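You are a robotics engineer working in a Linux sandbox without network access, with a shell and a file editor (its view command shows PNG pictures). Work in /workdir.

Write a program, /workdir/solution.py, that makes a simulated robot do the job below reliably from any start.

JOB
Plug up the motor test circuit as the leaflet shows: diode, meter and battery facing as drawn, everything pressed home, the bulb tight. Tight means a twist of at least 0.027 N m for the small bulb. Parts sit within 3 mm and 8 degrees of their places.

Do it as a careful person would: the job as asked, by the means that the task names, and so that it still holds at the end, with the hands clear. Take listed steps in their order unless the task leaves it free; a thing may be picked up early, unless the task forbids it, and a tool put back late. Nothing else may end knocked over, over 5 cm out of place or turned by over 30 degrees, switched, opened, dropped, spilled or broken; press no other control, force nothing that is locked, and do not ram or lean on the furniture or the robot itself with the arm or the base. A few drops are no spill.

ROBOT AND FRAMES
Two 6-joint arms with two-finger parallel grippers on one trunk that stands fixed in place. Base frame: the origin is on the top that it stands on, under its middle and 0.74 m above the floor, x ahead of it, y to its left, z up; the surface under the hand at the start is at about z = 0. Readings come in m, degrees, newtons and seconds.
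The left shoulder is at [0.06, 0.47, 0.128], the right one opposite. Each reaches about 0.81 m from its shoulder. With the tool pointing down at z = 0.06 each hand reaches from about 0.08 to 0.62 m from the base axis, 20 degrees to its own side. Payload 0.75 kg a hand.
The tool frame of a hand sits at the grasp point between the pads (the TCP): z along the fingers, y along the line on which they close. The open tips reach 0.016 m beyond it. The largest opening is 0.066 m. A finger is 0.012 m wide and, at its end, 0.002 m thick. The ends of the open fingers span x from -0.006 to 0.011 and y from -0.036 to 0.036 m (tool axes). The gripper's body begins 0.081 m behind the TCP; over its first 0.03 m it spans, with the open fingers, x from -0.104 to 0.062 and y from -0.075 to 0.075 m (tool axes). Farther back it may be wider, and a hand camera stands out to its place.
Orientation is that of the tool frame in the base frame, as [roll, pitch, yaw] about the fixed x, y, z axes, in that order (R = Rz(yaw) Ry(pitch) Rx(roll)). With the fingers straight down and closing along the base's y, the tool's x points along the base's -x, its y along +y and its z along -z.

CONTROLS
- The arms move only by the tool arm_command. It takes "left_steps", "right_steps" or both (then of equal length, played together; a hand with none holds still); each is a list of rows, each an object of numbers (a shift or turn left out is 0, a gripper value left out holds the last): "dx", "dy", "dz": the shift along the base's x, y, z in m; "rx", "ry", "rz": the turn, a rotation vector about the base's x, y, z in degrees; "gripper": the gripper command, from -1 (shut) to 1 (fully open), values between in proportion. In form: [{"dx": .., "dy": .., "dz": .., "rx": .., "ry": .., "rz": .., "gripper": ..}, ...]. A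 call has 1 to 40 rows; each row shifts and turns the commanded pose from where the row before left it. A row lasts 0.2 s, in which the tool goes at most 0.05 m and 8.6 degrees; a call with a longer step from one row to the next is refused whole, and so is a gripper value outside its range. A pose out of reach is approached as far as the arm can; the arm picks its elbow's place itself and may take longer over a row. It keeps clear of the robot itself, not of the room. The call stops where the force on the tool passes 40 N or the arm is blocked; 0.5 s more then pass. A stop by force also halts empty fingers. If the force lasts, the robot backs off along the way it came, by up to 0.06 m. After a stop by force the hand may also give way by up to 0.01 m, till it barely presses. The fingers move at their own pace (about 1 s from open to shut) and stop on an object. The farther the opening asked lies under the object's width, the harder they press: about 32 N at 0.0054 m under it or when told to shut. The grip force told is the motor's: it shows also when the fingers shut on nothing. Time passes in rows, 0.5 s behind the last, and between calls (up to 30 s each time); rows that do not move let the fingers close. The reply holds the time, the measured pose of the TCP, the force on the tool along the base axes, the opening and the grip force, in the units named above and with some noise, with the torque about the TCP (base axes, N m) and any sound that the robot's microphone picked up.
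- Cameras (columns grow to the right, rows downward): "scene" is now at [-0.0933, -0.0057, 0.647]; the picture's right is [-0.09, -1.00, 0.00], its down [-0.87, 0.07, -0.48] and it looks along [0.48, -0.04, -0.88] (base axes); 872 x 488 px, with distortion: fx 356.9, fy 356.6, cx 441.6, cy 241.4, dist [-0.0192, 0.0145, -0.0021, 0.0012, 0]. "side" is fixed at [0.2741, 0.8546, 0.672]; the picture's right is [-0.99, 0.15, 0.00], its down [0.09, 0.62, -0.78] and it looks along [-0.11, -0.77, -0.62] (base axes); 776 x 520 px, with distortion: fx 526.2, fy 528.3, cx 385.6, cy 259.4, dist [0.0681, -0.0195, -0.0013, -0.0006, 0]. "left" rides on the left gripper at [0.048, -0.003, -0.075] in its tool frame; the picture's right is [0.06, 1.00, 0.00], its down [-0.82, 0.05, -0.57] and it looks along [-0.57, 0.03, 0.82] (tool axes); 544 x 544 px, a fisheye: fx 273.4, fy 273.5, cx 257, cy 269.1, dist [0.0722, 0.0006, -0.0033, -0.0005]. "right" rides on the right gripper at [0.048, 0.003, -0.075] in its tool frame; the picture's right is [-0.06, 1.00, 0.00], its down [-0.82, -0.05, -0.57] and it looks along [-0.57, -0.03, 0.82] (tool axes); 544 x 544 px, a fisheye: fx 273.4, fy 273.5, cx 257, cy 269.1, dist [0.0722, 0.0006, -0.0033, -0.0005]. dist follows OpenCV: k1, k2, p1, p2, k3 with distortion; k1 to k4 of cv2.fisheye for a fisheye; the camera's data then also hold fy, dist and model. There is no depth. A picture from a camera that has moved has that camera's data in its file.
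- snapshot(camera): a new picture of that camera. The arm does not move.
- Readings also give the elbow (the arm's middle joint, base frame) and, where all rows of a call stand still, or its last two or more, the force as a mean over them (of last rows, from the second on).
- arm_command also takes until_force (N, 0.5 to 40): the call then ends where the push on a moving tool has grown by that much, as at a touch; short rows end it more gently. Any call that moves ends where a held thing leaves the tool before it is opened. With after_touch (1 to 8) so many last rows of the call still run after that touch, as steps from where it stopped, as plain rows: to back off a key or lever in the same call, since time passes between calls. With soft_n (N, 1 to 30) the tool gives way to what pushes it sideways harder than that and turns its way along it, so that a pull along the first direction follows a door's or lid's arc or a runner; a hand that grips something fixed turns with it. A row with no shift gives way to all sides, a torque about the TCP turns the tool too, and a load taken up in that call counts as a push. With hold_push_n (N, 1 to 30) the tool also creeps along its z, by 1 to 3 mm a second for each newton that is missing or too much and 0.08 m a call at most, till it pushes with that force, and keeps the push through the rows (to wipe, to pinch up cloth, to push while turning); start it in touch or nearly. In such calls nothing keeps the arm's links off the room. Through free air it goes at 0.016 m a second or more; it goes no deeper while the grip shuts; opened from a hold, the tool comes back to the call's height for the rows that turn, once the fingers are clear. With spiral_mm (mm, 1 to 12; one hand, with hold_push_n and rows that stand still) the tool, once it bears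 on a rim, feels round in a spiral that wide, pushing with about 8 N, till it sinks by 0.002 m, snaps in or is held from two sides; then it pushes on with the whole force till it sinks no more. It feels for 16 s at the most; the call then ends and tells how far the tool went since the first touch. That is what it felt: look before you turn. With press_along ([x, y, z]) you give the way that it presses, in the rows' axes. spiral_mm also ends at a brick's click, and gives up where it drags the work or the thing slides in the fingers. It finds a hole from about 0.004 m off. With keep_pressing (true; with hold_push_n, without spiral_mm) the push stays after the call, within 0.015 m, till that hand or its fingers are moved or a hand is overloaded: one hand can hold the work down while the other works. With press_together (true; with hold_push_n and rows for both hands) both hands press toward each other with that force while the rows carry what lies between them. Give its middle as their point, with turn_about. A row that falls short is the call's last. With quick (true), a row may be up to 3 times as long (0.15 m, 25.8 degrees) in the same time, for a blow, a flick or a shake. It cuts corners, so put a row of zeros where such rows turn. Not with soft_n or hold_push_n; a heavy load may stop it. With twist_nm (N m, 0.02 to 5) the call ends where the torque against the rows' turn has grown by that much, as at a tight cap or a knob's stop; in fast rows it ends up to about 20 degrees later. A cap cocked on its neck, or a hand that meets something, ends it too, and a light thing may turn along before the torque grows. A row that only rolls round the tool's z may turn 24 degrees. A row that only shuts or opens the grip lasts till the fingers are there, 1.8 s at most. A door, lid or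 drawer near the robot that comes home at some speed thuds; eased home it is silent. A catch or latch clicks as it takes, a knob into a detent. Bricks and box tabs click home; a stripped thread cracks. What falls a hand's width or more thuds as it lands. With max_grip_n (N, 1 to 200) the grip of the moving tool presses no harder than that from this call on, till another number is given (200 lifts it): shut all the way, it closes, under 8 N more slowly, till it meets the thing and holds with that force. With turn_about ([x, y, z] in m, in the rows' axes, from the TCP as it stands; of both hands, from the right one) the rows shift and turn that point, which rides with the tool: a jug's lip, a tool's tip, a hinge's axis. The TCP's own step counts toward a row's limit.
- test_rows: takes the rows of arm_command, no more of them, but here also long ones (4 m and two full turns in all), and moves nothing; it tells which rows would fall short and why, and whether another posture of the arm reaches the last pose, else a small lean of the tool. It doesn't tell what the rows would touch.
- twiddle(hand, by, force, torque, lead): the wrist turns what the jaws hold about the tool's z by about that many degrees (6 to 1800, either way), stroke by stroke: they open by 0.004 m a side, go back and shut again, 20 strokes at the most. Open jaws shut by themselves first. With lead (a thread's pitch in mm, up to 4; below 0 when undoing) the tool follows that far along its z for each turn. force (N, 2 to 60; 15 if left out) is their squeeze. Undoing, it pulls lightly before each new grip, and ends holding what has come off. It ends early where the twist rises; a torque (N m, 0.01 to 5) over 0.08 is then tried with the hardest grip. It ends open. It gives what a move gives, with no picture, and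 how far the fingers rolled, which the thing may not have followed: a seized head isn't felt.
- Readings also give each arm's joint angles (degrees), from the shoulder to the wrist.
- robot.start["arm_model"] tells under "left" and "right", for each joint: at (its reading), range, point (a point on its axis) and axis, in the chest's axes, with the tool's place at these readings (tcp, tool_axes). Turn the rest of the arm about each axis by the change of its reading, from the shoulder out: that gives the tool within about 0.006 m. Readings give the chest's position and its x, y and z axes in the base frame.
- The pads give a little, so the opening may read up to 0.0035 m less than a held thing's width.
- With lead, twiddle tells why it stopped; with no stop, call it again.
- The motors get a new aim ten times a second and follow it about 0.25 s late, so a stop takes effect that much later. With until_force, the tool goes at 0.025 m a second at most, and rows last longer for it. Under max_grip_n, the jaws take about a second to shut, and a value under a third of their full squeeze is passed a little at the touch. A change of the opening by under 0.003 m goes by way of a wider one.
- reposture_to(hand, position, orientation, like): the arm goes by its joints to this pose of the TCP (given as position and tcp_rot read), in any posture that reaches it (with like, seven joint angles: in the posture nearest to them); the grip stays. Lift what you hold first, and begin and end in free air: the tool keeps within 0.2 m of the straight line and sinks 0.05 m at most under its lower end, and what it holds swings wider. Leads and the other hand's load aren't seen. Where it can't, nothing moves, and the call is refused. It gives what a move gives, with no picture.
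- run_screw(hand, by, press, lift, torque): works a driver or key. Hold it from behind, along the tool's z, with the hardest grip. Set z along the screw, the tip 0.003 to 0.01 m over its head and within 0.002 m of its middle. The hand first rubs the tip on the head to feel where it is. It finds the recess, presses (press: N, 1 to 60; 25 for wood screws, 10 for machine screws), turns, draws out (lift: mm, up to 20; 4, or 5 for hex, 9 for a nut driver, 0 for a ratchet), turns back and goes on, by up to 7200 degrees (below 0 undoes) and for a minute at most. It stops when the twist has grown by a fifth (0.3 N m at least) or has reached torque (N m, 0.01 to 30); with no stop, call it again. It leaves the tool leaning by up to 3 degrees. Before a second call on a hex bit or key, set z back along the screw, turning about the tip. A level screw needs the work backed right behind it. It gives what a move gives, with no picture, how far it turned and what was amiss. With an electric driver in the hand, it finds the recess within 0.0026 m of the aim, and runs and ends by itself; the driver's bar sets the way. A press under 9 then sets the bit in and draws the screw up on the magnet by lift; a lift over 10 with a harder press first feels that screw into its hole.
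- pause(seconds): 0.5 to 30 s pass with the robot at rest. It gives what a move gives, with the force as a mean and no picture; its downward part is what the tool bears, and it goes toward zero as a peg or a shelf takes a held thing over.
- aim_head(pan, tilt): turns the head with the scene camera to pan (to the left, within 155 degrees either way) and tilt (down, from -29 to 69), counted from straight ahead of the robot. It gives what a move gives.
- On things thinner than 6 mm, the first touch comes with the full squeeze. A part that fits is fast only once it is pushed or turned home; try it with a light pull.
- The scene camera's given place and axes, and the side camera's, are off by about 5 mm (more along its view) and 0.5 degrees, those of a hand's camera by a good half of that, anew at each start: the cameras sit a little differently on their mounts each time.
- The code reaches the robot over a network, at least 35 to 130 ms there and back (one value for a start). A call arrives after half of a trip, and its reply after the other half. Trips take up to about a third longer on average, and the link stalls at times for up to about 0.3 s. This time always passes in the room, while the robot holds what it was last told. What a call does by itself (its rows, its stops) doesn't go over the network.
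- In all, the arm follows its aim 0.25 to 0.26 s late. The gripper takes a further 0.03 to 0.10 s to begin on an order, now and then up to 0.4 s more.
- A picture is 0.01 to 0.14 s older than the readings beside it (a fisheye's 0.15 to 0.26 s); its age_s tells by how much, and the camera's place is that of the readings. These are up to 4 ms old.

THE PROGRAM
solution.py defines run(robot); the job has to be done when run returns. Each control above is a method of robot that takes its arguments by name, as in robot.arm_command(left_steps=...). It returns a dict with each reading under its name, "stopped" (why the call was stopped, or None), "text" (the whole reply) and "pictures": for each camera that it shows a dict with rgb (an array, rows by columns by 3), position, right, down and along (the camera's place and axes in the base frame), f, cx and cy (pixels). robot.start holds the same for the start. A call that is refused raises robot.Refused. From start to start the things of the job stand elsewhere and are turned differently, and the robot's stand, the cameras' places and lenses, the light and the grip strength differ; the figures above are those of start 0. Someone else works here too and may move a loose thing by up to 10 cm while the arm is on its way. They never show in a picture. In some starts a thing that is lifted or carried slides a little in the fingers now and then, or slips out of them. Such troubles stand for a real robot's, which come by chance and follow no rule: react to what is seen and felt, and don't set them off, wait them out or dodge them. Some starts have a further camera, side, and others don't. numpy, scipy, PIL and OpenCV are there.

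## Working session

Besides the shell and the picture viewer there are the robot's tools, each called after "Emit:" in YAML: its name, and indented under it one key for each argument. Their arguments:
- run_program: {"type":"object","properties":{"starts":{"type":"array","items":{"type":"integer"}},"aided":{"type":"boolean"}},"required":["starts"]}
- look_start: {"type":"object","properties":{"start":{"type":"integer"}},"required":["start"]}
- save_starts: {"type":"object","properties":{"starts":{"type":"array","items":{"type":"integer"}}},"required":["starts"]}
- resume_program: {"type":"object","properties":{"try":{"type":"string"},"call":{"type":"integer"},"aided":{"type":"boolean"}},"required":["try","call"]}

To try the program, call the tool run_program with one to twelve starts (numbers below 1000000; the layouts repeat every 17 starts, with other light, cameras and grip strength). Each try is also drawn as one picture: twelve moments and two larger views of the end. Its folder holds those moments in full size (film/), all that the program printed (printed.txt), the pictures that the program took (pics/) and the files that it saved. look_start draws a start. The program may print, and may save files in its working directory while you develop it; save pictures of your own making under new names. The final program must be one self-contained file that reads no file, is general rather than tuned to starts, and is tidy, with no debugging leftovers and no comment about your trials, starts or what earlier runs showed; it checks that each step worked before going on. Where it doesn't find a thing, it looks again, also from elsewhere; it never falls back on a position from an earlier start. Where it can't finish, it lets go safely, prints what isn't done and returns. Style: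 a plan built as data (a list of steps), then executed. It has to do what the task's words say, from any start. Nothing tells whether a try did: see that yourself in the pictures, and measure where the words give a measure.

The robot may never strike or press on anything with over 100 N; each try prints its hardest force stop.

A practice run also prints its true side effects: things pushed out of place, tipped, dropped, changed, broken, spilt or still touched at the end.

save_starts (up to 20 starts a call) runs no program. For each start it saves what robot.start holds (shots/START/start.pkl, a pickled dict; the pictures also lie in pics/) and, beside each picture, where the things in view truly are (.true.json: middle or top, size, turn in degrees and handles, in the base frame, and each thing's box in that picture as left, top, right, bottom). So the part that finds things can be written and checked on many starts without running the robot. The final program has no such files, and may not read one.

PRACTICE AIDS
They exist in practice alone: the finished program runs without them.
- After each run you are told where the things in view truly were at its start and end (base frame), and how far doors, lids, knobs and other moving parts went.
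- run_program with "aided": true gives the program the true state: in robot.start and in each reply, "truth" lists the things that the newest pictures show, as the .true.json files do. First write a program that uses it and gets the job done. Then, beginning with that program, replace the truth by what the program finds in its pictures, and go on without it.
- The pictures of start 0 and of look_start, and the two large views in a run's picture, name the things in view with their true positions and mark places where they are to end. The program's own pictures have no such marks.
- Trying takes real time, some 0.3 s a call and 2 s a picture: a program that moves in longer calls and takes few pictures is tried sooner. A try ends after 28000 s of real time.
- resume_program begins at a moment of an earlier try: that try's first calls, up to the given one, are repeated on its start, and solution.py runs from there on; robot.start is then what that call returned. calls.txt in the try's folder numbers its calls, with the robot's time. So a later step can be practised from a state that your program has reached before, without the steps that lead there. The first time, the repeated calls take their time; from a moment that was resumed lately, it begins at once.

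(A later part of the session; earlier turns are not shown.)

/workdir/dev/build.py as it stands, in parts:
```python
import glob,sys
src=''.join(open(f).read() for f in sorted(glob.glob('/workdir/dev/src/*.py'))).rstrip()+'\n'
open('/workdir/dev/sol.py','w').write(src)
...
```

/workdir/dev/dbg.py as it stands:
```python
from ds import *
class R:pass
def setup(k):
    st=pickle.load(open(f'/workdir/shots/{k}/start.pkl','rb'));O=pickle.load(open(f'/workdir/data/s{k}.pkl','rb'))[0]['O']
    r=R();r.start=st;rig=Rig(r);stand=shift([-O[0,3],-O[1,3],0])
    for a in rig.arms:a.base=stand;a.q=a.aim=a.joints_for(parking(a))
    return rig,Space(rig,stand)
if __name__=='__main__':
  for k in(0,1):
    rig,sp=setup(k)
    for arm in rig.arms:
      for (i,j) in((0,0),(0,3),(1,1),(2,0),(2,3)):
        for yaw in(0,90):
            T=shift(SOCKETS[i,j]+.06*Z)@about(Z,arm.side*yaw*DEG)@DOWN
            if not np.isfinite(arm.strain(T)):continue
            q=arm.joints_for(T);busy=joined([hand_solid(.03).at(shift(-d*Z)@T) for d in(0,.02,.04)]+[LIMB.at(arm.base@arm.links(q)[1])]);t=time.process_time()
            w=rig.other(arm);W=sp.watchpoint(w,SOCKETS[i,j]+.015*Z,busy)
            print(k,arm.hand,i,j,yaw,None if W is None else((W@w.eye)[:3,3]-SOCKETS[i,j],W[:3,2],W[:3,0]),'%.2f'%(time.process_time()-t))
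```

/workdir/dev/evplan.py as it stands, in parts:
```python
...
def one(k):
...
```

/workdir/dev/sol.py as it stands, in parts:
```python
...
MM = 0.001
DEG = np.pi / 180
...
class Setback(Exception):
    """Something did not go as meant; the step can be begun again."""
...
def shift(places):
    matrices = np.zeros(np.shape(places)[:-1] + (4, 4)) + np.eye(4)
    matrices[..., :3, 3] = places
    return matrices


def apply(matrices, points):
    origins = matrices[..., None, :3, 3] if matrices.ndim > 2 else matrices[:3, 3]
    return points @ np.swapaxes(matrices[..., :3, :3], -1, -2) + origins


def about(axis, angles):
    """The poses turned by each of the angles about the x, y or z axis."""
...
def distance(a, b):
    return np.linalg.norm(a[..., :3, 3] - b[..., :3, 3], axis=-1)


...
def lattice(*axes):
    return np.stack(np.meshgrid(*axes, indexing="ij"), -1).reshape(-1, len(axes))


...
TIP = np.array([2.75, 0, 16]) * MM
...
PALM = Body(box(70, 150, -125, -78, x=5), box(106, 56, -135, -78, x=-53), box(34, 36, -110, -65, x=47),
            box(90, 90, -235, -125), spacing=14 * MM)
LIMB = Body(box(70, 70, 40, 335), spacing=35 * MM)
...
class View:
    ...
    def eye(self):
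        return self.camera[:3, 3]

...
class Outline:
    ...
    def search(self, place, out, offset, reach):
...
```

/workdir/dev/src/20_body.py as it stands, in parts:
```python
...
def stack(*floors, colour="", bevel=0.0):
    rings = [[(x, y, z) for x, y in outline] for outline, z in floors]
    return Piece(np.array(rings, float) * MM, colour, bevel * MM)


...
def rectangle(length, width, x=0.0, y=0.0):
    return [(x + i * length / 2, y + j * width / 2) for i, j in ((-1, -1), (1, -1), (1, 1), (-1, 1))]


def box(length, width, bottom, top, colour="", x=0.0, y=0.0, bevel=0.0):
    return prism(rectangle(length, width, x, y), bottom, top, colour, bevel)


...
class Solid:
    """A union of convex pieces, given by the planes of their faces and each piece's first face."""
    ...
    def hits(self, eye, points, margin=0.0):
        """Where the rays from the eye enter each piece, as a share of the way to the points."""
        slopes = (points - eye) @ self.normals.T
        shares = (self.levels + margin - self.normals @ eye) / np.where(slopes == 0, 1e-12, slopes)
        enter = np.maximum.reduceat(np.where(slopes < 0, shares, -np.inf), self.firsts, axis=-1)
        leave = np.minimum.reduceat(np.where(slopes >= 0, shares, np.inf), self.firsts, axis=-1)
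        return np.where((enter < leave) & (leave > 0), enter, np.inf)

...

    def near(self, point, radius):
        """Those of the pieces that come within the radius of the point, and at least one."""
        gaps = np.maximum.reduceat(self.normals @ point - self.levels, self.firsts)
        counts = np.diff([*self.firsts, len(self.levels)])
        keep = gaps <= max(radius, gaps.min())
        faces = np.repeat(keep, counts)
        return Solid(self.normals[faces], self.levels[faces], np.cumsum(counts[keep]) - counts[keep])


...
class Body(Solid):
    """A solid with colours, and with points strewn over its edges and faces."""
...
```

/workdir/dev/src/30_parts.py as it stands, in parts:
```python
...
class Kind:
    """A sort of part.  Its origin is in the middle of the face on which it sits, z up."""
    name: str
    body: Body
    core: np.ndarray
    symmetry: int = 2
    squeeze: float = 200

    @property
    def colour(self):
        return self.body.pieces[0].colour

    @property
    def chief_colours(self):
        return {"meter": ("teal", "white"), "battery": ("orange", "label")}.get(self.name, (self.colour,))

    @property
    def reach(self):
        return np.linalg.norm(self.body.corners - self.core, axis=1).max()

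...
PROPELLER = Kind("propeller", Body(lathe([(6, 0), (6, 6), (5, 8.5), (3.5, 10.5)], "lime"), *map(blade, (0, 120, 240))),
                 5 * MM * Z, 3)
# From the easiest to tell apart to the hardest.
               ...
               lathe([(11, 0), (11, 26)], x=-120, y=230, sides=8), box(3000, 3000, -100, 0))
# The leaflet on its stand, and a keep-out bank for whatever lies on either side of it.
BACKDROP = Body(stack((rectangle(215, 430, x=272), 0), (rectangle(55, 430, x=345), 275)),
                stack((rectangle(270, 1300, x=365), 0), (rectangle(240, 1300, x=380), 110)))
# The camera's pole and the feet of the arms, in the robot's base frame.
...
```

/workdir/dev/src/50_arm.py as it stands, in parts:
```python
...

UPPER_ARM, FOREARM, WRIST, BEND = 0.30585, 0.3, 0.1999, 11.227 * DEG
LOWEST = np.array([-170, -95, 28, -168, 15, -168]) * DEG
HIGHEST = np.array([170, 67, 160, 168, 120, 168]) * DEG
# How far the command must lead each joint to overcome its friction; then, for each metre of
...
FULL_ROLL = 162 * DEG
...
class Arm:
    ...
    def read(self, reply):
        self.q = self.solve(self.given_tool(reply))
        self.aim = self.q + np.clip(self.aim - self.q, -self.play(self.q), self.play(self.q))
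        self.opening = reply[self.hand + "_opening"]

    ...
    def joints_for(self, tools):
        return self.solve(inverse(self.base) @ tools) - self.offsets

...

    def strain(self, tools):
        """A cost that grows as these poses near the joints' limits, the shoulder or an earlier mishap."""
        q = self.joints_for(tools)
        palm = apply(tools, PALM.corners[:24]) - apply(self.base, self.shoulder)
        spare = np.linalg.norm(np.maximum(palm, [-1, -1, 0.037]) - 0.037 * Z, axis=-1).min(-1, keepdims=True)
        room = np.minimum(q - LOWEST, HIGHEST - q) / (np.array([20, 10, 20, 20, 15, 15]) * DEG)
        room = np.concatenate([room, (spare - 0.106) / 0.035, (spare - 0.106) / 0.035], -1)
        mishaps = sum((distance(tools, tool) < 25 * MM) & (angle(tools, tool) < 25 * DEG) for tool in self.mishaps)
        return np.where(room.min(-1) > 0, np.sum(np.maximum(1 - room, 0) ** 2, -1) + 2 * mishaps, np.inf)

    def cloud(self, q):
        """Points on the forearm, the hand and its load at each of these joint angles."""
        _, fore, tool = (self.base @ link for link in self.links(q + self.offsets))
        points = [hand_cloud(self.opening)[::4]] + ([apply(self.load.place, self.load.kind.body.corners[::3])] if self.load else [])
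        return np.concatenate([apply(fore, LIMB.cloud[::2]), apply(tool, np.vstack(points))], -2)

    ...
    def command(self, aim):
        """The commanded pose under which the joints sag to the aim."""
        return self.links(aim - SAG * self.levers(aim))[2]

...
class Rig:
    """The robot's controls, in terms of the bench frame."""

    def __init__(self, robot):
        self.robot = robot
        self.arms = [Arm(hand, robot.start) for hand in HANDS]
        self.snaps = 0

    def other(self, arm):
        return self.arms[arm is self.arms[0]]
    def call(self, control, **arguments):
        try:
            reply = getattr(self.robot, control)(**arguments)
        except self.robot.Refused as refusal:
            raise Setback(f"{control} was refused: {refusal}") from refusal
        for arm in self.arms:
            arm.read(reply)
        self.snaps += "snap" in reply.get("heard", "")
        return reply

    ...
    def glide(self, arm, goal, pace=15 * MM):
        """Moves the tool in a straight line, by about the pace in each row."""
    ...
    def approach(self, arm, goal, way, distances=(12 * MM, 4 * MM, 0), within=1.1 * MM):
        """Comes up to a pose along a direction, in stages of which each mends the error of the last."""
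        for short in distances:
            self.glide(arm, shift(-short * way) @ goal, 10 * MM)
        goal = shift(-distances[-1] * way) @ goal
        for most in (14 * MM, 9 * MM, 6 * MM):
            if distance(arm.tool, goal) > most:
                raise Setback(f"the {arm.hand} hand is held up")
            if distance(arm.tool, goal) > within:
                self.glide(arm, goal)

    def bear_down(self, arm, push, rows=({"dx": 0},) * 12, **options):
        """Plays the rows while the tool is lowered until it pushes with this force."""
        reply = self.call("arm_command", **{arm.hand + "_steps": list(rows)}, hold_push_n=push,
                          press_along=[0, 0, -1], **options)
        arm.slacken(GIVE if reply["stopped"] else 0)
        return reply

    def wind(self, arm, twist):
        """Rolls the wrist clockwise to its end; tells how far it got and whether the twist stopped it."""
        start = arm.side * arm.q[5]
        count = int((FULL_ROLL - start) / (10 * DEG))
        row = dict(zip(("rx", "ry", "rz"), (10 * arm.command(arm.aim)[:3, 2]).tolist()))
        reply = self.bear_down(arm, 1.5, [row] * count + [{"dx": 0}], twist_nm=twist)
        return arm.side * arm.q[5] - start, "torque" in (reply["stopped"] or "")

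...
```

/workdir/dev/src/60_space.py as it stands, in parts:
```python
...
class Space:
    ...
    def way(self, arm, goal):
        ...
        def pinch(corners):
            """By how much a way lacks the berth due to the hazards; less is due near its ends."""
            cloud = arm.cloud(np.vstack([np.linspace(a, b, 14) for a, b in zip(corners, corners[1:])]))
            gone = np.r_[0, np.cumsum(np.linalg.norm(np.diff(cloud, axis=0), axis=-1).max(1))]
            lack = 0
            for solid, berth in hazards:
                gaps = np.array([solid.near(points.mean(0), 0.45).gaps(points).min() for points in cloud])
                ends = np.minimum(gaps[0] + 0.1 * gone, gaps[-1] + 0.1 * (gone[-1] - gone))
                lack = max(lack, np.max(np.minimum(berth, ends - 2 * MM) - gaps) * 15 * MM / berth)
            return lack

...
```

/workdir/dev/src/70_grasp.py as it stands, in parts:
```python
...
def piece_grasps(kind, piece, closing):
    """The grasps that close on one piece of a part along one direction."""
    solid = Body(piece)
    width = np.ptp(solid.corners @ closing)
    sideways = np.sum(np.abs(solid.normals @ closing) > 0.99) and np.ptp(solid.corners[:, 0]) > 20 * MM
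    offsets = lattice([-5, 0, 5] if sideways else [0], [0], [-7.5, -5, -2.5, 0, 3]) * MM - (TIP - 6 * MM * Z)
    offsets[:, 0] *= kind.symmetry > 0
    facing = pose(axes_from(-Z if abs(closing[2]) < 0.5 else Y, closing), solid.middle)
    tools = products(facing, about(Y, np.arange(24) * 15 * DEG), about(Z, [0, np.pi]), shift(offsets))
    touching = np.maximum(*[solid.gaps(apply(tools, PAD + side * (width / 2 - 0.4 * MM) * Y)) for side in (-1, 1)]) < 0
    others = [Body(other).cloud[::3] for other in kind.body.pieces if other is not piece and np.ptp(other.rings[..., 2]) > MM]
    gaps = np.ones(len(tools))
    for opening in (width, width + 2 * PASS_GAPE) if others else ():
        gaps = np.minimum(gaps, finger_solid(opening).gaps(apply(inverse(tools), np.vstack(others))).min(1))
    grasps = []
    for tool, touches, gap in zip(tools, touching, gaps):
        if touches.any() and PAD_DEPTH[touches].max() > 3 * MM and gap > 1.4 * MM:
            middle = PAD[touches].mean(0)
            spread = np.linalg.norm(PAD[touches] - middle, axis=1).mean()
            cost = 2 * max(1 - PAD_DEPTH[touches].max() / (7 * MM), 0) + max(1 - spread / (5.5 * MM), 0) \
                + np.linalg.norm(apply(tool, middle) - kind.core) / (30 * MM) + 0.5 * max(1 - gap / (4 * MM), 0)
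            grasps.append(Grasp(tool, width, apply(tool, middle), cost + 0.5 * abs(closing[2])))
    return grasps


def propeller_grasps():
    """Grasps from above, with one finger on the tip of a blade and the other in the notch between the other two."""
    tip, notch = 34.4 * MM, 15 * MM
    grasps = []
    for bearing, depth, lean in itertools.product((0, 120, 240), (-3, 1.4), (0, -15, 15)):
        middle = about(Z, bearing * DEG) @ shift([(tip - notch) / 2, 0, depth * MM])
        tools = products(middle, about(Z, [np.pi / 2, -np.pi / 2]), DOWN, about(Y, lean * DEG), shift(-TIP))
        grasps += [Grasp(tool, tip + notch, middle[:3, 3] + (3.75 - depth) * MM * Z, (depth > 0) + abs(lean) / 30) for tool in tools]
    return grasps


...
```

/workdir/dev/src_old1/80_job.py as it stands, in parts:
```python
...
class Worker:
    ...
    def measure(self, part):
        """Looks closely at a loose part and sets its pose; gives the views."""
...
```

View /workdir/v/a.png

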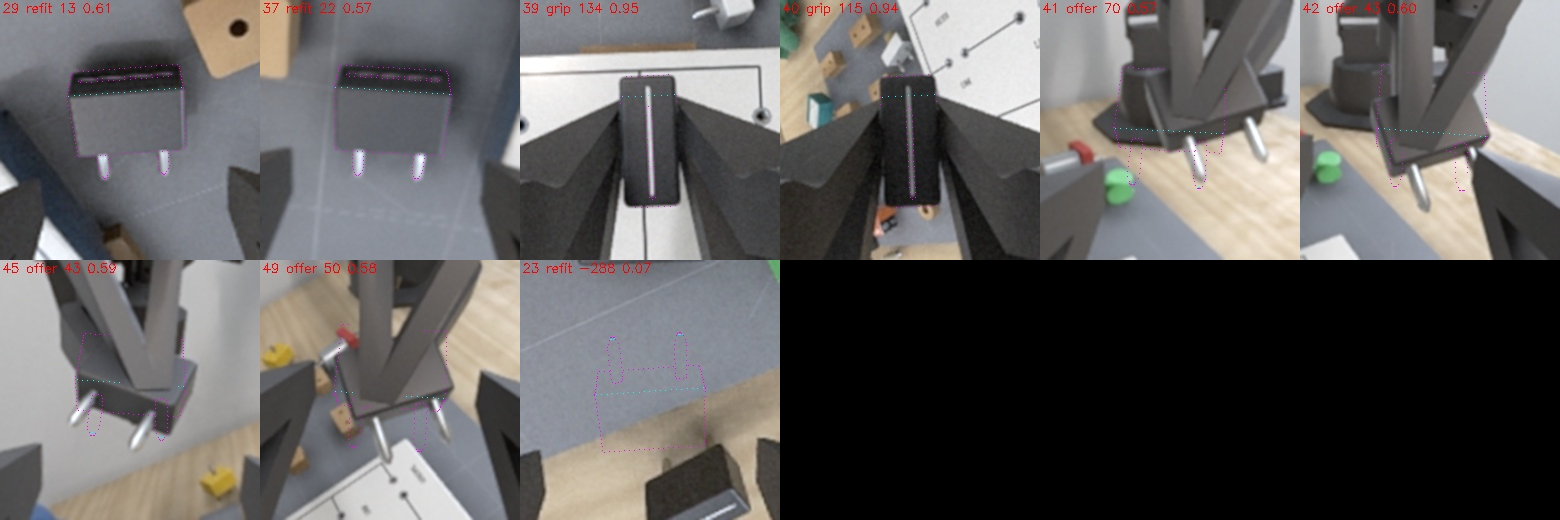

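```bash
cd /workdir; for s in 5 6 8 9 12 13 14 16; do echo -n "$s: "; grep " wind " runs/022_start$s/trace.txt | awk '{printf "%s%s(%s) ", $4, ($5=="True"?"*":""), $7}'; echo; done; grep -h "bear.*twist" runs/022_start8/trace.txt | cut -c1-170; python3 - <<'E'
import re,glob,numpy as np
E=[]
for f in glob.glob('/workdir/runs/022_start*/trace.txt'):
    L=[l for l in open(f) if 'registered' not in l and '!' not in l]
    for i,l in enumerate(L):
        m=re.search(r'glide (\w+) (\d+) err \[([^\]]*)\]',l)
        if m and int(m[2])<38:
            e=np.linalg.norm(np.array(m[3].split(),float));E.append(e)
            if e>6:print(f[-17:-10],l[:90].strip(),'| prev:',L[i-1][10:50].strip())
print(len(E),np.percentile(E,[50,90,99]))
E
grep -h "bulb\b" runs/022_start8/printed.txt | head; tail -40 runs/022_start8/printed.txt | cut -c1-200
```

```text
5: 320(-0.03) 320(0.02) 299*(-0.03) 156*(-0.06) 8*(-0.04) 
6: 
8: 320(0.02) 319(0.07) 275*(-0.08) 9*(-0.11) 
9: 320(0.06) 320(-0.02) 302*(-0.06) 11*(-0.01) 
12: 320(0.03) 320(0.0) 320(0.07) 4*(-0.05) 52*(-0.04) 
13: 319(0.04) 320(0.04) 319(0.11) 7*(-0.04) 29*(-0.08) 
14: 319(0.01) 320(0.01) 265*(-0.05) 6*(-0.08) 
16: 320(0.0) 320(0.04) 280*(-0.13) 8*(-0.08) 
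510 893.2   bear left 1.5 {'twist_nm': 0.06} - went [ 0.7 -0.6 -2.4] [-0.8 -0.3 40.2] open 13.9 tool [ 0.7 34.6 77.7]
522 924.0   bear left 1.5 {'twist_nm': 0.06} - went [-0.7 -1.5 -3.2] [-0.6 -0.6 40.4] open 13.9 tool [-0.9 36.3 74.7]
534 952.7   bear left 1.5 {'twist_nm': 0.06} - went [-0.9  0.  -2.4] [-1.2  0.6 84.9] open 13.9 tool [-0.  35.7 79.3]
545 971.8   bear left 1.5 {'twist_nm': 0.06} - went [0.3 0.  0. ] [-0.   0.1 -9. ] open 13.9 tool [ 0.6 37.2 78. ]
_start8 452 772.0   glide left 24 err [-4.4  1.9 -8.3] [ 0.4  0.7 -0.7] dq [0.14, 0.05, 1.55, 0.38 | prev: SETBACK it did not go in
_start8 607 1070.8   glide right 26 err [0.9 2.8 5.8] [ 0.6 -0.4 -0.1] dq [0.19, 0.19, -0.97, -0.4 | prev: offered #128 fuse moved [ 0.5 -0.7  1.
start12 468 783.1   glide left 35 err [  0.3  -0.1 -12. ] [0.8 0.5 0.1] dq [-0.02, 1.25, 0.18, -0. | prev: refit #104 bulb moved [-0.1 -0.6 -1.7]
start12 480 814.1   glide left 29 err [-0.8 -0.3 -8.9] [0.6 0.4 0.3] dq [0.11, 0.84, 0.26, -0.03, | prev: refit #105 bulb moved [ 0.2 -1.3 -3.3]
start12 492 841.6   glide left 34 err [  0.5   0.  -11.8] [1.2 0.7 0.1] dq [-0.03, 1.58, -0.46, -0 | prev: refit #106 bulb moved [-0.1 -1.2 -3.9]
start12 560 935.4   glide right 5 err [-2.1 -3.3 -4.6] [-0.5  0.6 -0. ] dq [-0.1, -0.16, 1.07, 0.1 | prev: glide right 4 err [1.7 3.1 3.5] [ 0.6
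start12 607 1005.5   glide right 15 err [-0.2 -1.8 -8. ] [-0.6  0.   0.1] dq [0.03, 0.24, 1.09, -0 | prev: inhand #121 fuse True  moved(tool) [-0
start12 702 1155.4   glide left 2 err [ 0.2  1.9 -6.2] [ 0.1  0.1 -0.1] dq [-0.15, -0.02, 1.23, 0. | prev: glide left 1 err [-0.1 -0.1  2.1] [ 0
_start5 428 724.8   glide left 29 err [ 1.1 -0.3 -8.7] [0.7 0.4 0.1] dq [-0.05, 1.19, -0.39, -0.05 | prev: refit #96 bulb moved [-0.1 -0.4 -1.4] [
start16 703 1209.1   glide left 14 err [-0.6  1.  -8.2] [ 0.5  0.2 -0.1] dq [0.01, 0.27, 1.09, -0. | prev: inhand #151 motor True  moved(tool) [
start13 158 274.7   glide left 2 err [-0.8 -0.4  6.3] [ 0.  -0.2  0.1] dq [0.16, -0.38, -0.49, -0. | prev: glide left 9 err [ 0.4  0.1 -5.9] [-0.
start13 393 702.6   glide left 25 err [ 0.6  0.8 -9. ] [0.6 0.4 0.2] dq [-0.1, 0.82, 0.32, 0.0, -0 | prev: refit #88 bulb moved [-0.  -0.7 -0.7] [
start10 427 722.1   glide left 15 err [ 0.9 -0.5 -6.8] [0.4 0.1 0.3] dq [-0.01, 0.75, -0.16, -0.13 | prev: inhand #82 resistor True  moved(tool) [
start11 236 398.6   glide left 2 err [ 0.5 -1.   6.2] [-0.7 -0.3 -0.3] dq [-0.07, -0.36, -0.27, 0. | prev: glide left 2 err [-0.1  1.7 -0.4] [ 0.
start11 484 797.7   glide left 5 err [-3.2 -1.2  5.1] [-0.4 -0.5 -0.2] dq [0.46, -0.69, 0.37, -0.3 | prev: inhand #100 resistor True  moved(tool)
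start11 560 908.0   glide right 1 err [-0.   0.5  6.1] [0.2 0.  0.1] dq [-0.02, 0.05, -1.2, 0.03, | prev: glide right 2 err [1.  0.5 0.1] [ 0.4
start11 579 948.2   glide left 30 err [1.1 0.1 5.9] [-0.3 -0.1 -0.1] dq [-0.11, -0.45, -0.42, 0.03 | prev: refit #116 bulb holder moved [-0.7  1.3
start11 580 949.8   glide left 14 err [ 2.5 -0.5 10. ] [-1.  -0.8 -0.2] dq [-0.16, -1.2, -0.14, -0 | prev: glide left 30 err [1.1 0.1 5.9] [-0.3
start11 581 951.2   glide left 14 err [ 4.1 -2.4 12.2] [-1.  -0.8 -0.5] dq [-0.09, -0.8, -1.35, -0 | prev: glide left 14 err [ 2.5 -0.5 10. ] [-1
start11 584 954.8   glide left 30 err [ 1.6 -2.8  5.3] [-0.7 -0.7 -0. ] dq [0.11, -0.17, -1.02, 0. | prev: spread left 46.6 -> 46.5 moved [1.6 2.
start11 604 990.8   glide left 13 err [2.8 0.2 7.5] [-0.9 -0.1 -0.5] dq [-0.31, -0.71, -0.44, 0.11 | prev: glide left 34 err [0.8 0.  4.8] [-0.4
start11 605 992.2   glide left 12 err [ 3.9 -0.8  9.8] [-1.  -0.5 -0.6] dq [-0.22, -0.82, -0.79, - | prev: glide left 13 err [2.8 0.2 7.5] [-0.9
start14 453 761.9   glide left 12 err [-1.3  1.6 -6.1] [ 0.4 -0.2 -0. ] dq [0.17, -0.15, 1.54, -0. | prev: glide left 3 err [ 0.1 -1.1  3.7] [-0.
start14 455 763.5   glide left 2 err [ 1.  -1.4  6.9] [-0.5 -0.2  0.2] dq [-0.02, -0.1, -1.06, 0.0 | prev: glide left 3 err [-0.2 -0.4  1.9] [-0.
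start14 460 781.4   glide left 37 err [ 1.9 -3.1 10.2] [-2.1 -0.7  0.2] dq [-0.11, -1.05, 0.2, 0.0 | prev: SETBACK it did not go in
start14 595 1012.0   glide right 28 err [ 1.1 -0.5 -9.8] [-0.7  0.2  0.2] dq [-0.09, 0.99, 0.01, - | prev: SETBACK it did not go in
start14 645 1108.6   glide left 26 err [ 0.3  1.  -8.7] [0.6 0.6 0.2] dq [-0.16, 0.84, 0.23, 0.18, | prev: refit #147 bulb moved [-0.2 -0.5 -1.7]
start14 741 1289.0   glide right 16 err [-0.1 -0.6 -6.9] [-0.7  0.4  0.2] dq [-0.05, 0.77, -0.11, | prev: inhand #164 fuse True  moved(tool) [ 0
_start9 492 850.9   glide right 23 err [ -0.6   0.6 -12.1] [-0.8  0.1  0.3] dq [0.18, 1.12, 0.19, | prev: SETBACK it did not go in
_start9 502 877.2   glide right 13 err [-11.2  -3.1  -7.8] [-1.2  1.2  0.4] dq [0.67, -0.38, 2.02, | prev: SETBACK it did not go in
_start9 844 1473.1   glide left 28 err [-5.9  1.3 -7.5] [ 0.8  0.7 -1.2] dq [0.4, -0.15, 1.71, 0.0 | prev: SETBACK it did not go in
1945 [1.23693169 2.57447898 6.90508523]
meter: it did not go in
cpu 126 wall 2362
```

```bash
cd /workdir/dev; rm -rf src_old4; cp -r src src_old4; python3 - <<'E'
import re
def sub(f,a,b,n=1):
    p='/workdir/dev/src/'+f;s=open(p).read();assert s.count(a)>=1,(f,a);assert n!=1 or s.count(a)==1,(f,a,s.count(a));open(p,'w').write(s.replace(a,b))
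# ---- solids
sub('20_body.py','''    def near(self, point, radius):
        """Those of the pieces that come within the radius of the point, and at least one."""
        gaps = np.maximum.reduceat(self.normals @ point - self.levels, self.firsts)
        counts = np.diff([*self.firsts, len(self.levels)])
        keep = gaps <= max(radius, gaps.min())
        faces = np.repeat(keep, counts)
        return Solid(self.normals[faces], self.levels[faces], np.cumsum(counts[keep]) - counts[keep])
''','''    def only(self, keep):
        counts = np.diff([*self.firsts, len(self.levels)])
        faces = np.repeat(keep, counts)
        return Solid(self.normals[faces], self.levels[faces], np.cumsum(counts[keep]) - counts[keep])

    def near(self, point, radius):
        """Those of the pieces that come within the radius of the point, and at least one."""
        gaps = np.maximum.reduceat(self.normals @ point - self.levels, self.firsts)
        return self.only(gaps <= max(radius, gaps.min()))

    def beside(self, point):
        """The pieces round the point that are neither under it nor over it."""
        return self.only(np.isinf(self.hits(point + Z, point[None])[0])).near(point, 0.08)
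''')
sub('30_parts.py','''    """A sort of part.  Its origin is in the middle of the face on which it sits, z up."""
    name: str
    body: Body
    core: np.ndarray
    symmetry: int = 2
    squeeze: float = 200
''','''    """A sort of part.  Its origin is in the middle of the face on which it sits, z up.

    The squeeze is the grip that it bears, and the give how far the fingers may shut past its measure.
    """
    name: str
    body: Body
    core: np.ndarray
    symmetry: int = 2
    squeeze: float = 200
    give: float = 4.5 * MM
''')
sub('30_parts.py',"                 5 * MM * Z, 3)","                 5 * MM * Z, 3, give=12 * MM)")
sub('30_parts.py','''# The leaflet on its stand, and a keep-out bank for whatever lies on either side of it.
BACKDROP = Body(stack((rectangle(215, 430, x=272), 0), (rectangle(55, 430, x=345), 275)),
                stack((rectangle(270, 1300, x=365), 0), (rectangle(240, 1300, x=380), 110)))''','''WALL = -660 * MM
# The leaflet on its stand, a keep-out bank for whatever lies on either side of it, and the wall on the right.
BACKDROP = Body(stack((rectangle(215, 430, x=272), 0), (rectangle(55, 430, x=345), 275)),
                stack((rectangle(270, 1300, x=365), 0), (rectangle(240, 1300, x=380), 110)),
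                box(3000, 400, 0, 2000, y=WALL / MM - 200))''')
# ---- arm
sub('50_arm.py','''UPPER_ARM, FOREARM, WRIST, BEND = 0.30585, 0.3, 0.1999, 11.227 * DEG
''','''UPPER_ARM, FOREARM, WRIST, BEND = 0.30585, 0.3, 0.1999, 11.227 * DEG
ELBOW_RADIUS, WRIST_RADIUS = 62 * MM, 35 * MM
''')
sub('50_arm.py','''    def strain(self, tools):
        """A cost that grows as these poses near the joints' limits, the shoulder or an earlier mishap."""
        q = self.joints_for(tools)
        palm = apply(tools, PALM.corners[:24]) - apply(self.base, self.shoulder)
        spare = np.linalg.norm(np.maximum(palm, [-1, -1, 0.037]) - 0.037 * Z, axis=-1).min(-1, keepdims=True)
        room = np.minimum(q - LOWEST, HIGHEST - q) / (np.array([20, 10, 20, 20, 15, 15]) * DEG)
        room = np.concatenate([room, (spare - 0.106) / 0.035, (spare - 0.106) / 0.035], -1)
''','''    def elbow(self, q):
        """The middle of the elbow's bulge, which lies behind the joint."""
        heading, lean = np.moveaxis((q + self.offsets)[..., :2] * [self.side, 1], -1, 0)
        way = np.stack([np.sin(lean) * np.cos(heading), np.sin(lean) * np.sin(heading), np.cos(lean)], -1)
        return apply(self.base, self.shoulder + UPPER_ARM * np.cos(BEND) * way)

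    def strain(self, tools):
        """A cost that grows as these poses near the joints' limits, the shoulder, the wall or an earlier mishap."""
        q = self.joints_for(tools)
        palm = apply(tools, PALM.corners[:24]) - apply(self.base, self.shoulder)
        shoulder = np.linalg.norm(np.maximum(palm, [-1, -1, 0.037]) - 0.037 * Z, axis=-1).min(-1) - 0.106
        wall = np.minimum(self.elbow(q)[..., 1] - ELBOW_RADIUS, (tools @ shift(-WRIST * Z))[..., 1, 3] - WRIST_RADIUS) - WALL
        room = np.minimum(q - LOWEST, HIGHEST - q) / (np.array([20, 10, 20, 20, 15, 15]) * DEG)
        room = np.concatenate([room, np.stack([shoulder, shoulder, wall - 14 * MM], -1) / 0.035], -1)
''')
sub('50_arm.py','''        """Points on the forearm, the hand and its load at each of these joint angles."""''','''        """Points on the elbow, the forearm, the hand and its load at each of these joint angles."""''')
sub('50_arm.py','''        return np.concatenate([apply(fore, LIMB.cloud[::2]), apply(tool, np.vstack(points))], -2)''','''        elbow = self.elbow(q)[..., None, :] + ELBOW_RADIUS * np.r_[np.eye(3), -np.eye(3)]
        return np.concatenate([elbow, apply(fore, LIMB.cloud[::2]), apply(tool, np.vstack(points))], -2)''')
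sub('50_arm.py','''        self.snaps += "snap" in reply.get("heard", "")
''','''        self.snaps += reply.get("heard", "").count("snap") - reply.get("heard", "").count("pop")
''')
sub('50_arm.py','''    """The robot's controls, in terms of the bench frame."""''','''    """The robot's controls, in terms of the bench frame; it counts the parts heard to snap home and not to pop out."""''')
sub('50_arm.py','''        for short in distances:
            self.glide(arm, shift(-short * way) @ goal, 10 * MM)
        goal = shift(-distances[-1] * way) @ goal
        for most in (14 * MM, 9 * MM, 6 * MM):
            if distance(arm.tool, goal) > most:
                raise Setback(f"the {arm.hand} hand is held up")
            if distance(arm.tool, goal) > within:
                self.glide(arm, goal)
''','''        stages = [(short, 0) for short in distances[:-1]] + [(distances[-1], within * k) for k in (1, 1, 1.2, 1.5, 2, 2.5)]
        for short, tolerance in stages:
            aim = shift(-short * way) @ goal
            self.glide(arm, aim, 10 * MM)
            if distance(arm.tool, aim) < tolerance:
                return
            if (aim - arm.tool)[:3, 3] @ way > 8.5 * MM or distance(arm.tool, aim) > 16 * MM:
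                break
        raise Setback(f"the {arm.hand} hand is held up")
''')
sub('50_arm.py','''    def wind(self, arm, twist):
        """Rolls the wrist clockwise to its end; tells how far it got and whether the twist stopped it."""
        start = arm.side * arm.q[5]
        count = int((FULL_ROLL - start) / (10 * DEG))
        row = dict(zip(("rx", "ry", "rz"), (10 * arm.command(arm.aim)[:3, 2]).tolist()))
''','''    def feel_in(self, arm, push, width):
        """Feels for the hole under a held part and pushes it in; eases off if the hand is left pushing."""
        if not self.bear_down(arm, push, [{"dx": 0}], spiral_mm=width)["stopped"]:
            self.bear_down(arm, 1)

    def wind(self, arm, sense, twist):
        """Rolls the wrist to its end, clockwise for sense 1; tells how far it got and whether the twist stopped it."""
        start = arm.side * arm.q[5]
        count = int((FULL_ROLL - sense * start) / (10 * DEG))
        row = dict(zip(("rx", "ry", "rz"), (10 * sense * arm.command(arm.aim)[:3, 2]).tolist()))
''')
sub('60_space.py',"points.mean(0), 0.45)","points.mean(0), 0.55)")
# ---- grasps
sub('70_grasp.py','''    offsets = lattice([-5, 0, 5] if sideways else [0], [0], [-7.5, -5, -2.5, 0, 3]) * MM - (TIP - 6 * MM * Z)
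    offsets[:, 0] *= kind.symmetry > 0
''','''    offsets = lattice([-5, 0, 5] if sideways else [-4, 0, 4], [0], [-7.5, -5, -2.5, 0, 3]) * MM - (TIP - 6 * MM * Z)
''')
sub('70_grasp.py',"(width / 2 - 0.4 * MM)","(width / 2 - 0.2 * MM)")
sub('70_grasp.py',"(0, 120, 240), (-3, 1.4), (0, -15, 15)):","(0, 120, 240), (-1.5, 1.4), (0, -15, 15, -30, 30)):")
E
python3 build.py; time python3 evplan.py "list(range(17))" > /tmp/plan1.txt; awk '{for(i=1;i<=NF;i++)if($i=="cost")c=$(i+1); if(c=="inf"||c>6.5)print}' /tmp/plan1.txt; echo; grep "bulb  \|propeller" /tmp/plan1.txt
```

```text
 1 link          a  18 b 890 tilt  90 cost 7.9 t 0.0 0.3 1.3 l/w32/l15/c0.7+1.3 r/w14/l53/c0.1+0.0 l/w32/l66/c0.2+0.0 l/w32/l15/c0.2+0.5
 2 link          a   8 b 622 tilt  91 cost 6.7 t 0.0 0.3 1.3 r/w22/l19/c1.1+0.2 l/w32/l78/c0.1+0.0 r/w14/l85/c0.1+0.0 r/w14/l0/c0.1+0.0
 7 bulb          a  44 b6564 tilt  90 cost 7.3 t 0.0 2.6 0.2 l/w8/l0/c2.5+0.9 r/w15/l52/c0.9+0.0 r/w15/l15/c0.9+0.1
13 link          a   3 b 658 tilt  91 cost 8.8 t 0.0 0.2 0.9 l/w22/l23/c1.4+2.3 r/w32/l81/c0.1+0.0 l/w14/l78/c0.1+0.0 l/w14/l0/c0.1+0.0
16 link          a   1 b 676 tilt  89 cost 10.8 t 0.0 0.3 0.5 l/w22/l29/c1.6+4.1 r/w32/l88/c0.1+0.0 l/w14/l78/c0.1+0.0 l/w14/l0/c0.1+0.0
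16 diode         a   5 b 286 tilt  91 cost 6.7 t 0.0 0.3 1.4 r/w22/l27/c1.1+0.4 l/w36/l55/c0.0+0.0 r/w20/l53/c0.1+0.0 r/w20/l0/c0.1+0.0

 0 bulb          a 795 b6564 tilt   0 cost 0.7 t 1.0 2.8 0.0 l/w15/l0/c0.7+0.0 l/w15/l0/c0.7+0.0
 0 propeller     a  52 b 507 tilt   3 cost 1.7 t 0.0 0.6 0.0 r/w49/l11/c0.5+0.1 r/w49/l15/c0.5+1.1
 1 bulb          a 429 b8764 tilt   0 cost 0.7 t 0.9 3.1 0.0 l/w15/l0/c0.7+0.0 l/w15/l0/c0.7+0.0
 1 propeller     a   9 b 726 tilt  11 cost 1.5 t 0.0 0.8 0.0 r/w49/l11/c0.0+1.4 r/w49/l0/c0.0+0.0
 2 bulb          a 280 b8764 tilt   0 cost 0.7 t 0.0 2.9 0.0 l/w15/l0/c0.7+0.0 l/w15/l0/c0.7+0.0
 2 propeller     a  22 b 726 tilt   3 cost 1.0 t 0.0 0.7 0.0 r/w49/l3/c0.0+1.0 r/w49/l0/c0.0+0.0
 3 bulb          a 281 b6564 tilt   0 cost 1.4 t 0.0 2.7 0.0 l/w15/l15/c1.1+0.1 l/w15/l15/c1.1+0.1
 3 propeller     a  52 b 507 tilt   4 cost 1.7 t 0.0 0.6 0.0 r/w49/l11/c0.5+0.1 r/w49/l15/c0.5+1.1
 4 bulb          a 490 b8764 tilt   0 cost 0.7 t 0.0 2.8 0.0 l/w15/l0/c0.7+0.0 l/w15/l0/c0.7+0.0
 4 propeller     a  22 b 726 tilt   3 cost 1.1 t 0.0 0.9 0.0 r/w49/l3/c0.0+1.0 r/w49/l0/c0.0+0.0
 5 bulb          a 635 b6564 tilt   0 cost 0.7 t 0.0 2.6 0.0 l/w15/l0/c0.7+0.0 l/w15/l0/c0.7+0.0
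 5 propeller     a  46 b 507 tilt   9 cost 1.6 t 0.0 0.6 0.0 r/w49/l5/c0.5+0.0 r/w49/l15/c0.5+1.1
 6 bulb          a 746 b6564 tilt   0 cost 0.7 t 0.0 2.9 0.0 l/w15/l0/c0.7+0.0 l/w15/l0/c0.7+0.0
 6 propeller     a  52 b 507 tilt   4 cost 1.7 t 0.0 0.6 0.0 r/w49/l11/c0.5+0.1 r/w49/l15/c0.5+1.1
 7 bulb          a  44 b6564 tilt  90 cost 7.3 t 0.0 2.6 0.2 l/w8/l0/c2.5+0.9 r/w15/l52/c0.9+0.0 r/w15/l15/c0.9+0.1
 7 propeller     a  52 b 507 tilt   3 cost 1.7 t 0.0 0.7 0.0 r/w49/l12/c0.5+0.1 r/w49/l15/c0.5+1.1
 8 bulb          a 707 b8764 tilt   0 cost 0.7 t 0.0 3.0 0.0 l/w15/l0/c0.7+0.0 l/w15/l0/c0.7+0.0
 8 propeller     a  22 b 726 tilt   3 cost 1.0 t 0.0 0.7 0.0 r/w49/l3/c0.0+1.0 r/w49/l0/c0.0+0.0
 9 bulb          a  75 b6564 tilt   0 cost 2.5 t 0.0 2.4 0.0 l/w15/l15/c1.1+1.3 l/w15/l15/c1.1+0.1
 9 propeller     a  52 b 507 tilt   2 cost 1.7 t 0.0 0.6 0.0 r/w49/l12/c0.5+0.1 r/w49/l15/c0.5+1.1
10 bulb          a  47 b8764 tilt  89 cost 4.8 t 0.0 3.0 0.1 l/w15/l44/c1.8+1.6 l/w15/l45/c1.8+1.3
10 propeller     a  22 b 726 tilt   4 cost 1.1 t 0.0 0.8 0.0 r/w49/l4/c0.0+1.0 r/w49/l0/c0.0+0.0
11 bulb          a 722 b6564 tilt   0 cost 0.7 t 0.0 3.1 0.0 l/w15/l0/c0.7+0.0 l/w15/l0/c0.7+0.0
11 propeller     a  52 b 507 tilt   2 cost 1.7 t 0.0 0.7 0.0 r/w49/l12/c0.5+0.1 r/w49/l15/c0.5+1.1
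12 bulb          a 438 b6564 tilt   0 cost 0.7 t 0.0 2.9 0.0 l/w15/l0/c0.7+0.0 l/w15/l0/c0.7+0.0
12 propeller     a  52 b 507 tilt   3 cost 1.7 t 0.0 0.6 0.0 r/w49/l12/c0.5+0.1 r/w49/l15/c0.5+1.1
13 bulb          a 204 b6564 tilt   0 cost 0.9 t 0.0 3.0 0.0 l/w15/l0/c0.9+0.0 l/w15/l0/c0.9+0.0
13 propeller     a  52 b 507 tilt   4 cost 1.7 t 0.0 0.6 0.0 r/w49/l11/c0.5+0.1 r/w49/l15/c0.5+1.1
14 bulb          a 446 b6564 tilt   0 cost 0.7 t 0.0 2.6 0.0 l/w15/l0/c0.7+0.0 l/w15/l0/c0.7+0.0
14 propeller     a  52 b 507 tilt   3 cost 1.7 t 0.0 0.7 0.0 r/w49/l11/c0.5+0.1 r/w49/l15/c0.5+1.1
15 bulb          a 420 b9752 tilt   0 cost 0.7 t 0.0 3.3 0.0 l/w15/l0/c0.7+0.0 l/w15/l0/c0.7+0.0
15 propeller     a  37 b 846 tilt   5 cost 0.7 t 0.0 0.8 0.0 r/w49/l5/c0.0+0.3 r/w49/l0/c0.0+0.5
16 bulb          a 628 b6564 tilt   0 cost 1.2 t 0.0 2.7 0.0 r/w15/l14/c0.9+0.1 r/w15/l15/c0.9+0.1
16 propeller     a  52 b 507 tilt   3 cost 1.7 t 0.0 0.5 0.0 r/w49/l11/c0.5+0.1 r/w49/l15/c0.5+1.1
real	3m8.331s
user	5m52.733s
sys	0m3.222s
```

```bash
cd /workdir/dev; grep -h "search.*propeller" ../runs/022_start*/trace.txt | cut -c1-110; python3 - <<'E'
from dbg import *
for k in (15,0,1):
    rig,sp=setup(k);a=rig.arms[1];print(k,a.base[:3,3])
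    T=shift([-.1185+.01,-.2747,.035])@about(Z,1.2)@DOWN;q=a.joints_for(T);print(np.degrees(q),a.elbow(q),a.strain(T))
E
ls ../runs/022_start8/pics | tail -30 | tr '\n' ' '; grep -n "propeller" ../runs/022_start8/trace.txt | cut -c1-120 | tail -14
```

```text
 82 131.3  search #6 propeller at [-117.5 -274.8   27.4] tilt 1 score 498 share 0.96 cpu 1.0
 82 132.8  search #6 propeller at [-117.8 -275.3   25. ] tilt 180 score 518 share 0.94 cpu 0.9
 82 129.7  search #6 propeller at [-118.5 -275.3   27.7] tilt 0 score 437 share 0.93 cpu 0.9
745 1249.4  search #147 propeller at [55.7 32.4 96.3] tilt 179 score 420 share 0.88 cpu 1.5
 82 138.9  search #6 propeller at [-118.2 -275.4   25. ] tilt 180 score 516 share 0.94 cpu 0.9
556 1001.7  search #119 propeller at [-116.8 -275.9   25.2] tilt 180 score 489 share 0.93 cpu 1.4
571 1032.4  search #122 propeller at [-117.3 -275.    25.2] tilt 180 score 517 share 0.95 cpu 1.3
585 1054.6  search #125 propeller at [-117.6 -275.1   25.1] tilt 180 score 499 share 0.94 cpu 1.3
599 1076.8  search #128 propeller at [-118.  -275.4   25.2] tilt 179 score 463 share 0.92 cpu 1.4
614 1106.5  search #131 propeller at [-116.9 -275.7   25. ] tilt 180 score 479 share 0.94 cpu 1.1
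628 1128.0  search #134 propeller at [-117.1 -275.9   24.9] tilt 180 score 496 share 0.93 cpu 1.3
642 1153.7  search #137 propeller at [-117.6 -275.6   24.9] tilt 179 score 473 share 0.93 cpu 1.1
658 1185.2  search #140 propeller at [-117.5 -276.2   25.2] tilt 180 score 499 share 0.94 cpu 1.1
 87 136.5  search #7 propeller at [-117.3 -275.5   25.2] tilt 180 score 491 share 0.93 cpu 0.9
 82 129.8  search #6 propeller at [-116.4 -275.2   25.1] tilt 179 score 446 share 0.91 cpu 0.9
734 1269.0  search #157 propeller at [-209.2  -58.5    5.7] tilt 0 score 335 share 0.87 cpu 1.2
750 1303.1  search #160 propeller at [-210.8  -56.6    5.7] tilt 0 score 428 share 0.89 cpu 1.2
769 1338.0  search #163 propeller at [-210.2  -51.7    5.6] tilt 0 score 417 share 0.89 cpu 1.1
785 1373.5  search #166 propeller at [-214.8  -55.6    5.7] tilt 0 score 395 share 0.87 cpu 1.1
801 1407.8  search #169 propeller at [-214.9  -51.1    5.8] tilt 0 score 404 share 0.88 cpu 1.3
 82 129.8  search #6 propeller at [-117.5 -275.1   25. ] tilt 180 score 526 share 0.94 cpu 0.9
621 1080.2  search #133 propeller at [-116.3 -275.7   25.4] tilt 180 score 492 share 0.93 cpu 1.2
637 1111.1  search #136 propeller at [-116.8 -275.2   25.4] tilt 179 score 508 share 0.93 cpu 1.2
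651 1134.7  search #139 propeller at [-116.5 -275.3   25.3] tilt 179 score 490 share 0.93 cpu 1.3
665 1159.6  search #142 propeller at [-117.9 -275.2   25.4] tilt 179 score 448 share 0.90 cpu 1.1
686 1211.8  search #147 propeller at [-211.3  -14.1    5.5] tilt 0 score 397 share 0.92 cpu 1.2
704 1240.2  search #150 propeller at [-212.   -15.6    5.6] tilt 0 score 447 share 0.90 cpu 1.1
718 1264.4  search #153 propeller at [-214.   -12.2    2.7] tilt 178 score 398 share 0.88 cpu 1.2
724 1278.5  search #154 propeller at [-214.3  -13.7    5.7] tilt 0 score 468 share 0.91 cpu 1.3
 82 132.1  search #6 propeller at [-117.9 -274.8   25. ] tilt 179 score 514 share 0.94 cpu 0.9
 82 143.4  search #6 propeller at [-118.2 -274.8   24.9] tilt 179 score 466 share 0.92 cpu 0.9
 82 130.7  search #6 propeller at [-117.9 -275.4   25.1] tilt 180 score 522 share 0.96 cpu 0.9
 82 130.6  search #6 propeller at [-117.6 -275.2   25.4] tilt 180 score 499 share 0.94 cpu 0.9
15 [-0.24 -0.    0.  ]
[ 69.892 -14.41  145.831  -0.     48.578   1.137] [-0.206 -0.54   0.419] 0.0850147508724071
0 [-0.34 -0.    0.  ]
[ 48.712  -4.895 135.963   0.     48.933 -20.042] [-0.297 -0.489  0.427] 0.0
1 [-0.29  0.05  0.  ]
[ 50.098 -18.198 149.165   0.     49.033 -18.657] [-0.29  -0.492  0.413] 0.7356018868336935
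719_right.json 719_right.png 721_right.json 721_right.png 724_left.json 724_left.png 726_left.json 726_left.png 734_left.json 734_left.png 738_left.json 738_left.png 746_left.json 746_left.png 749_right.json 749_right.png 755_right.json 755_right.png 758_right.json 758_right.png 768_right.json 768_right.png 772_left.json 772_left.png 778_left.json 778_left.png 780_left.json 780_left.png 788_left.json 788_left.png 74: 77 120.8  leads propeller 2 (-118,-276):331 (-10,338):27 cpu 0.9
78: 82 130.7  search #6 propeller at [-117.9 -275.4   25.1] tilt 180 score 522 share 0.96 cpu 0.9
807:688 1209.8 ===== set_in propeller 0 1 cpu 120 wall 2192
808:688 1209.8  route propeller 12 441 cost 1.3 r/w49/l0/c0.0+0.6/g6.5 r/w49/l0/c0.0+0.7/g6.5
811:691 1214.7  refit #147 propeller moved [ 0.4 -0.   0.3] [ 0.  -0.3  0. ] score 575 share 0.97
812:691 1214.7  refit #148 propeller moved [ 0.4 -0.1  0.2] [ 0.1 -0.2  0. ] score 560 share 0.96
819:697 1226.2  inhand #149 propeller True  moved(tool) [-0.4 -0.4 -1. ] [-1.2  0.3  3.1] score 399 share 0.91 alt [-0.4
823:700 1235.2  inhand #150 propeller True  moved(tool) [-0.5 -0.4 -1. ] [-0.9  0.5  3.1] score 404 share 0.90 alt [-0.4
834:709 1261.9  refit #151 propeller moved [ 0.3 -0.3  2.7] [-0.3 -0.2 -0.2] score 509 share 0.94
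835:709 1261.9  TRUTH board [0.291, -0.051, 0.024] -90.0 link(-56,-36 z22 t0 y90) meter(56,108 z22 t0 y-90) holder(0,36 
864:729 1301.3  TRUTH board [0.291, -0.051, 0.024] -90.0 link(-56,-36 z22 t0 y90) meter(56,108 z22 t0 y-90) holder(0,36 
```

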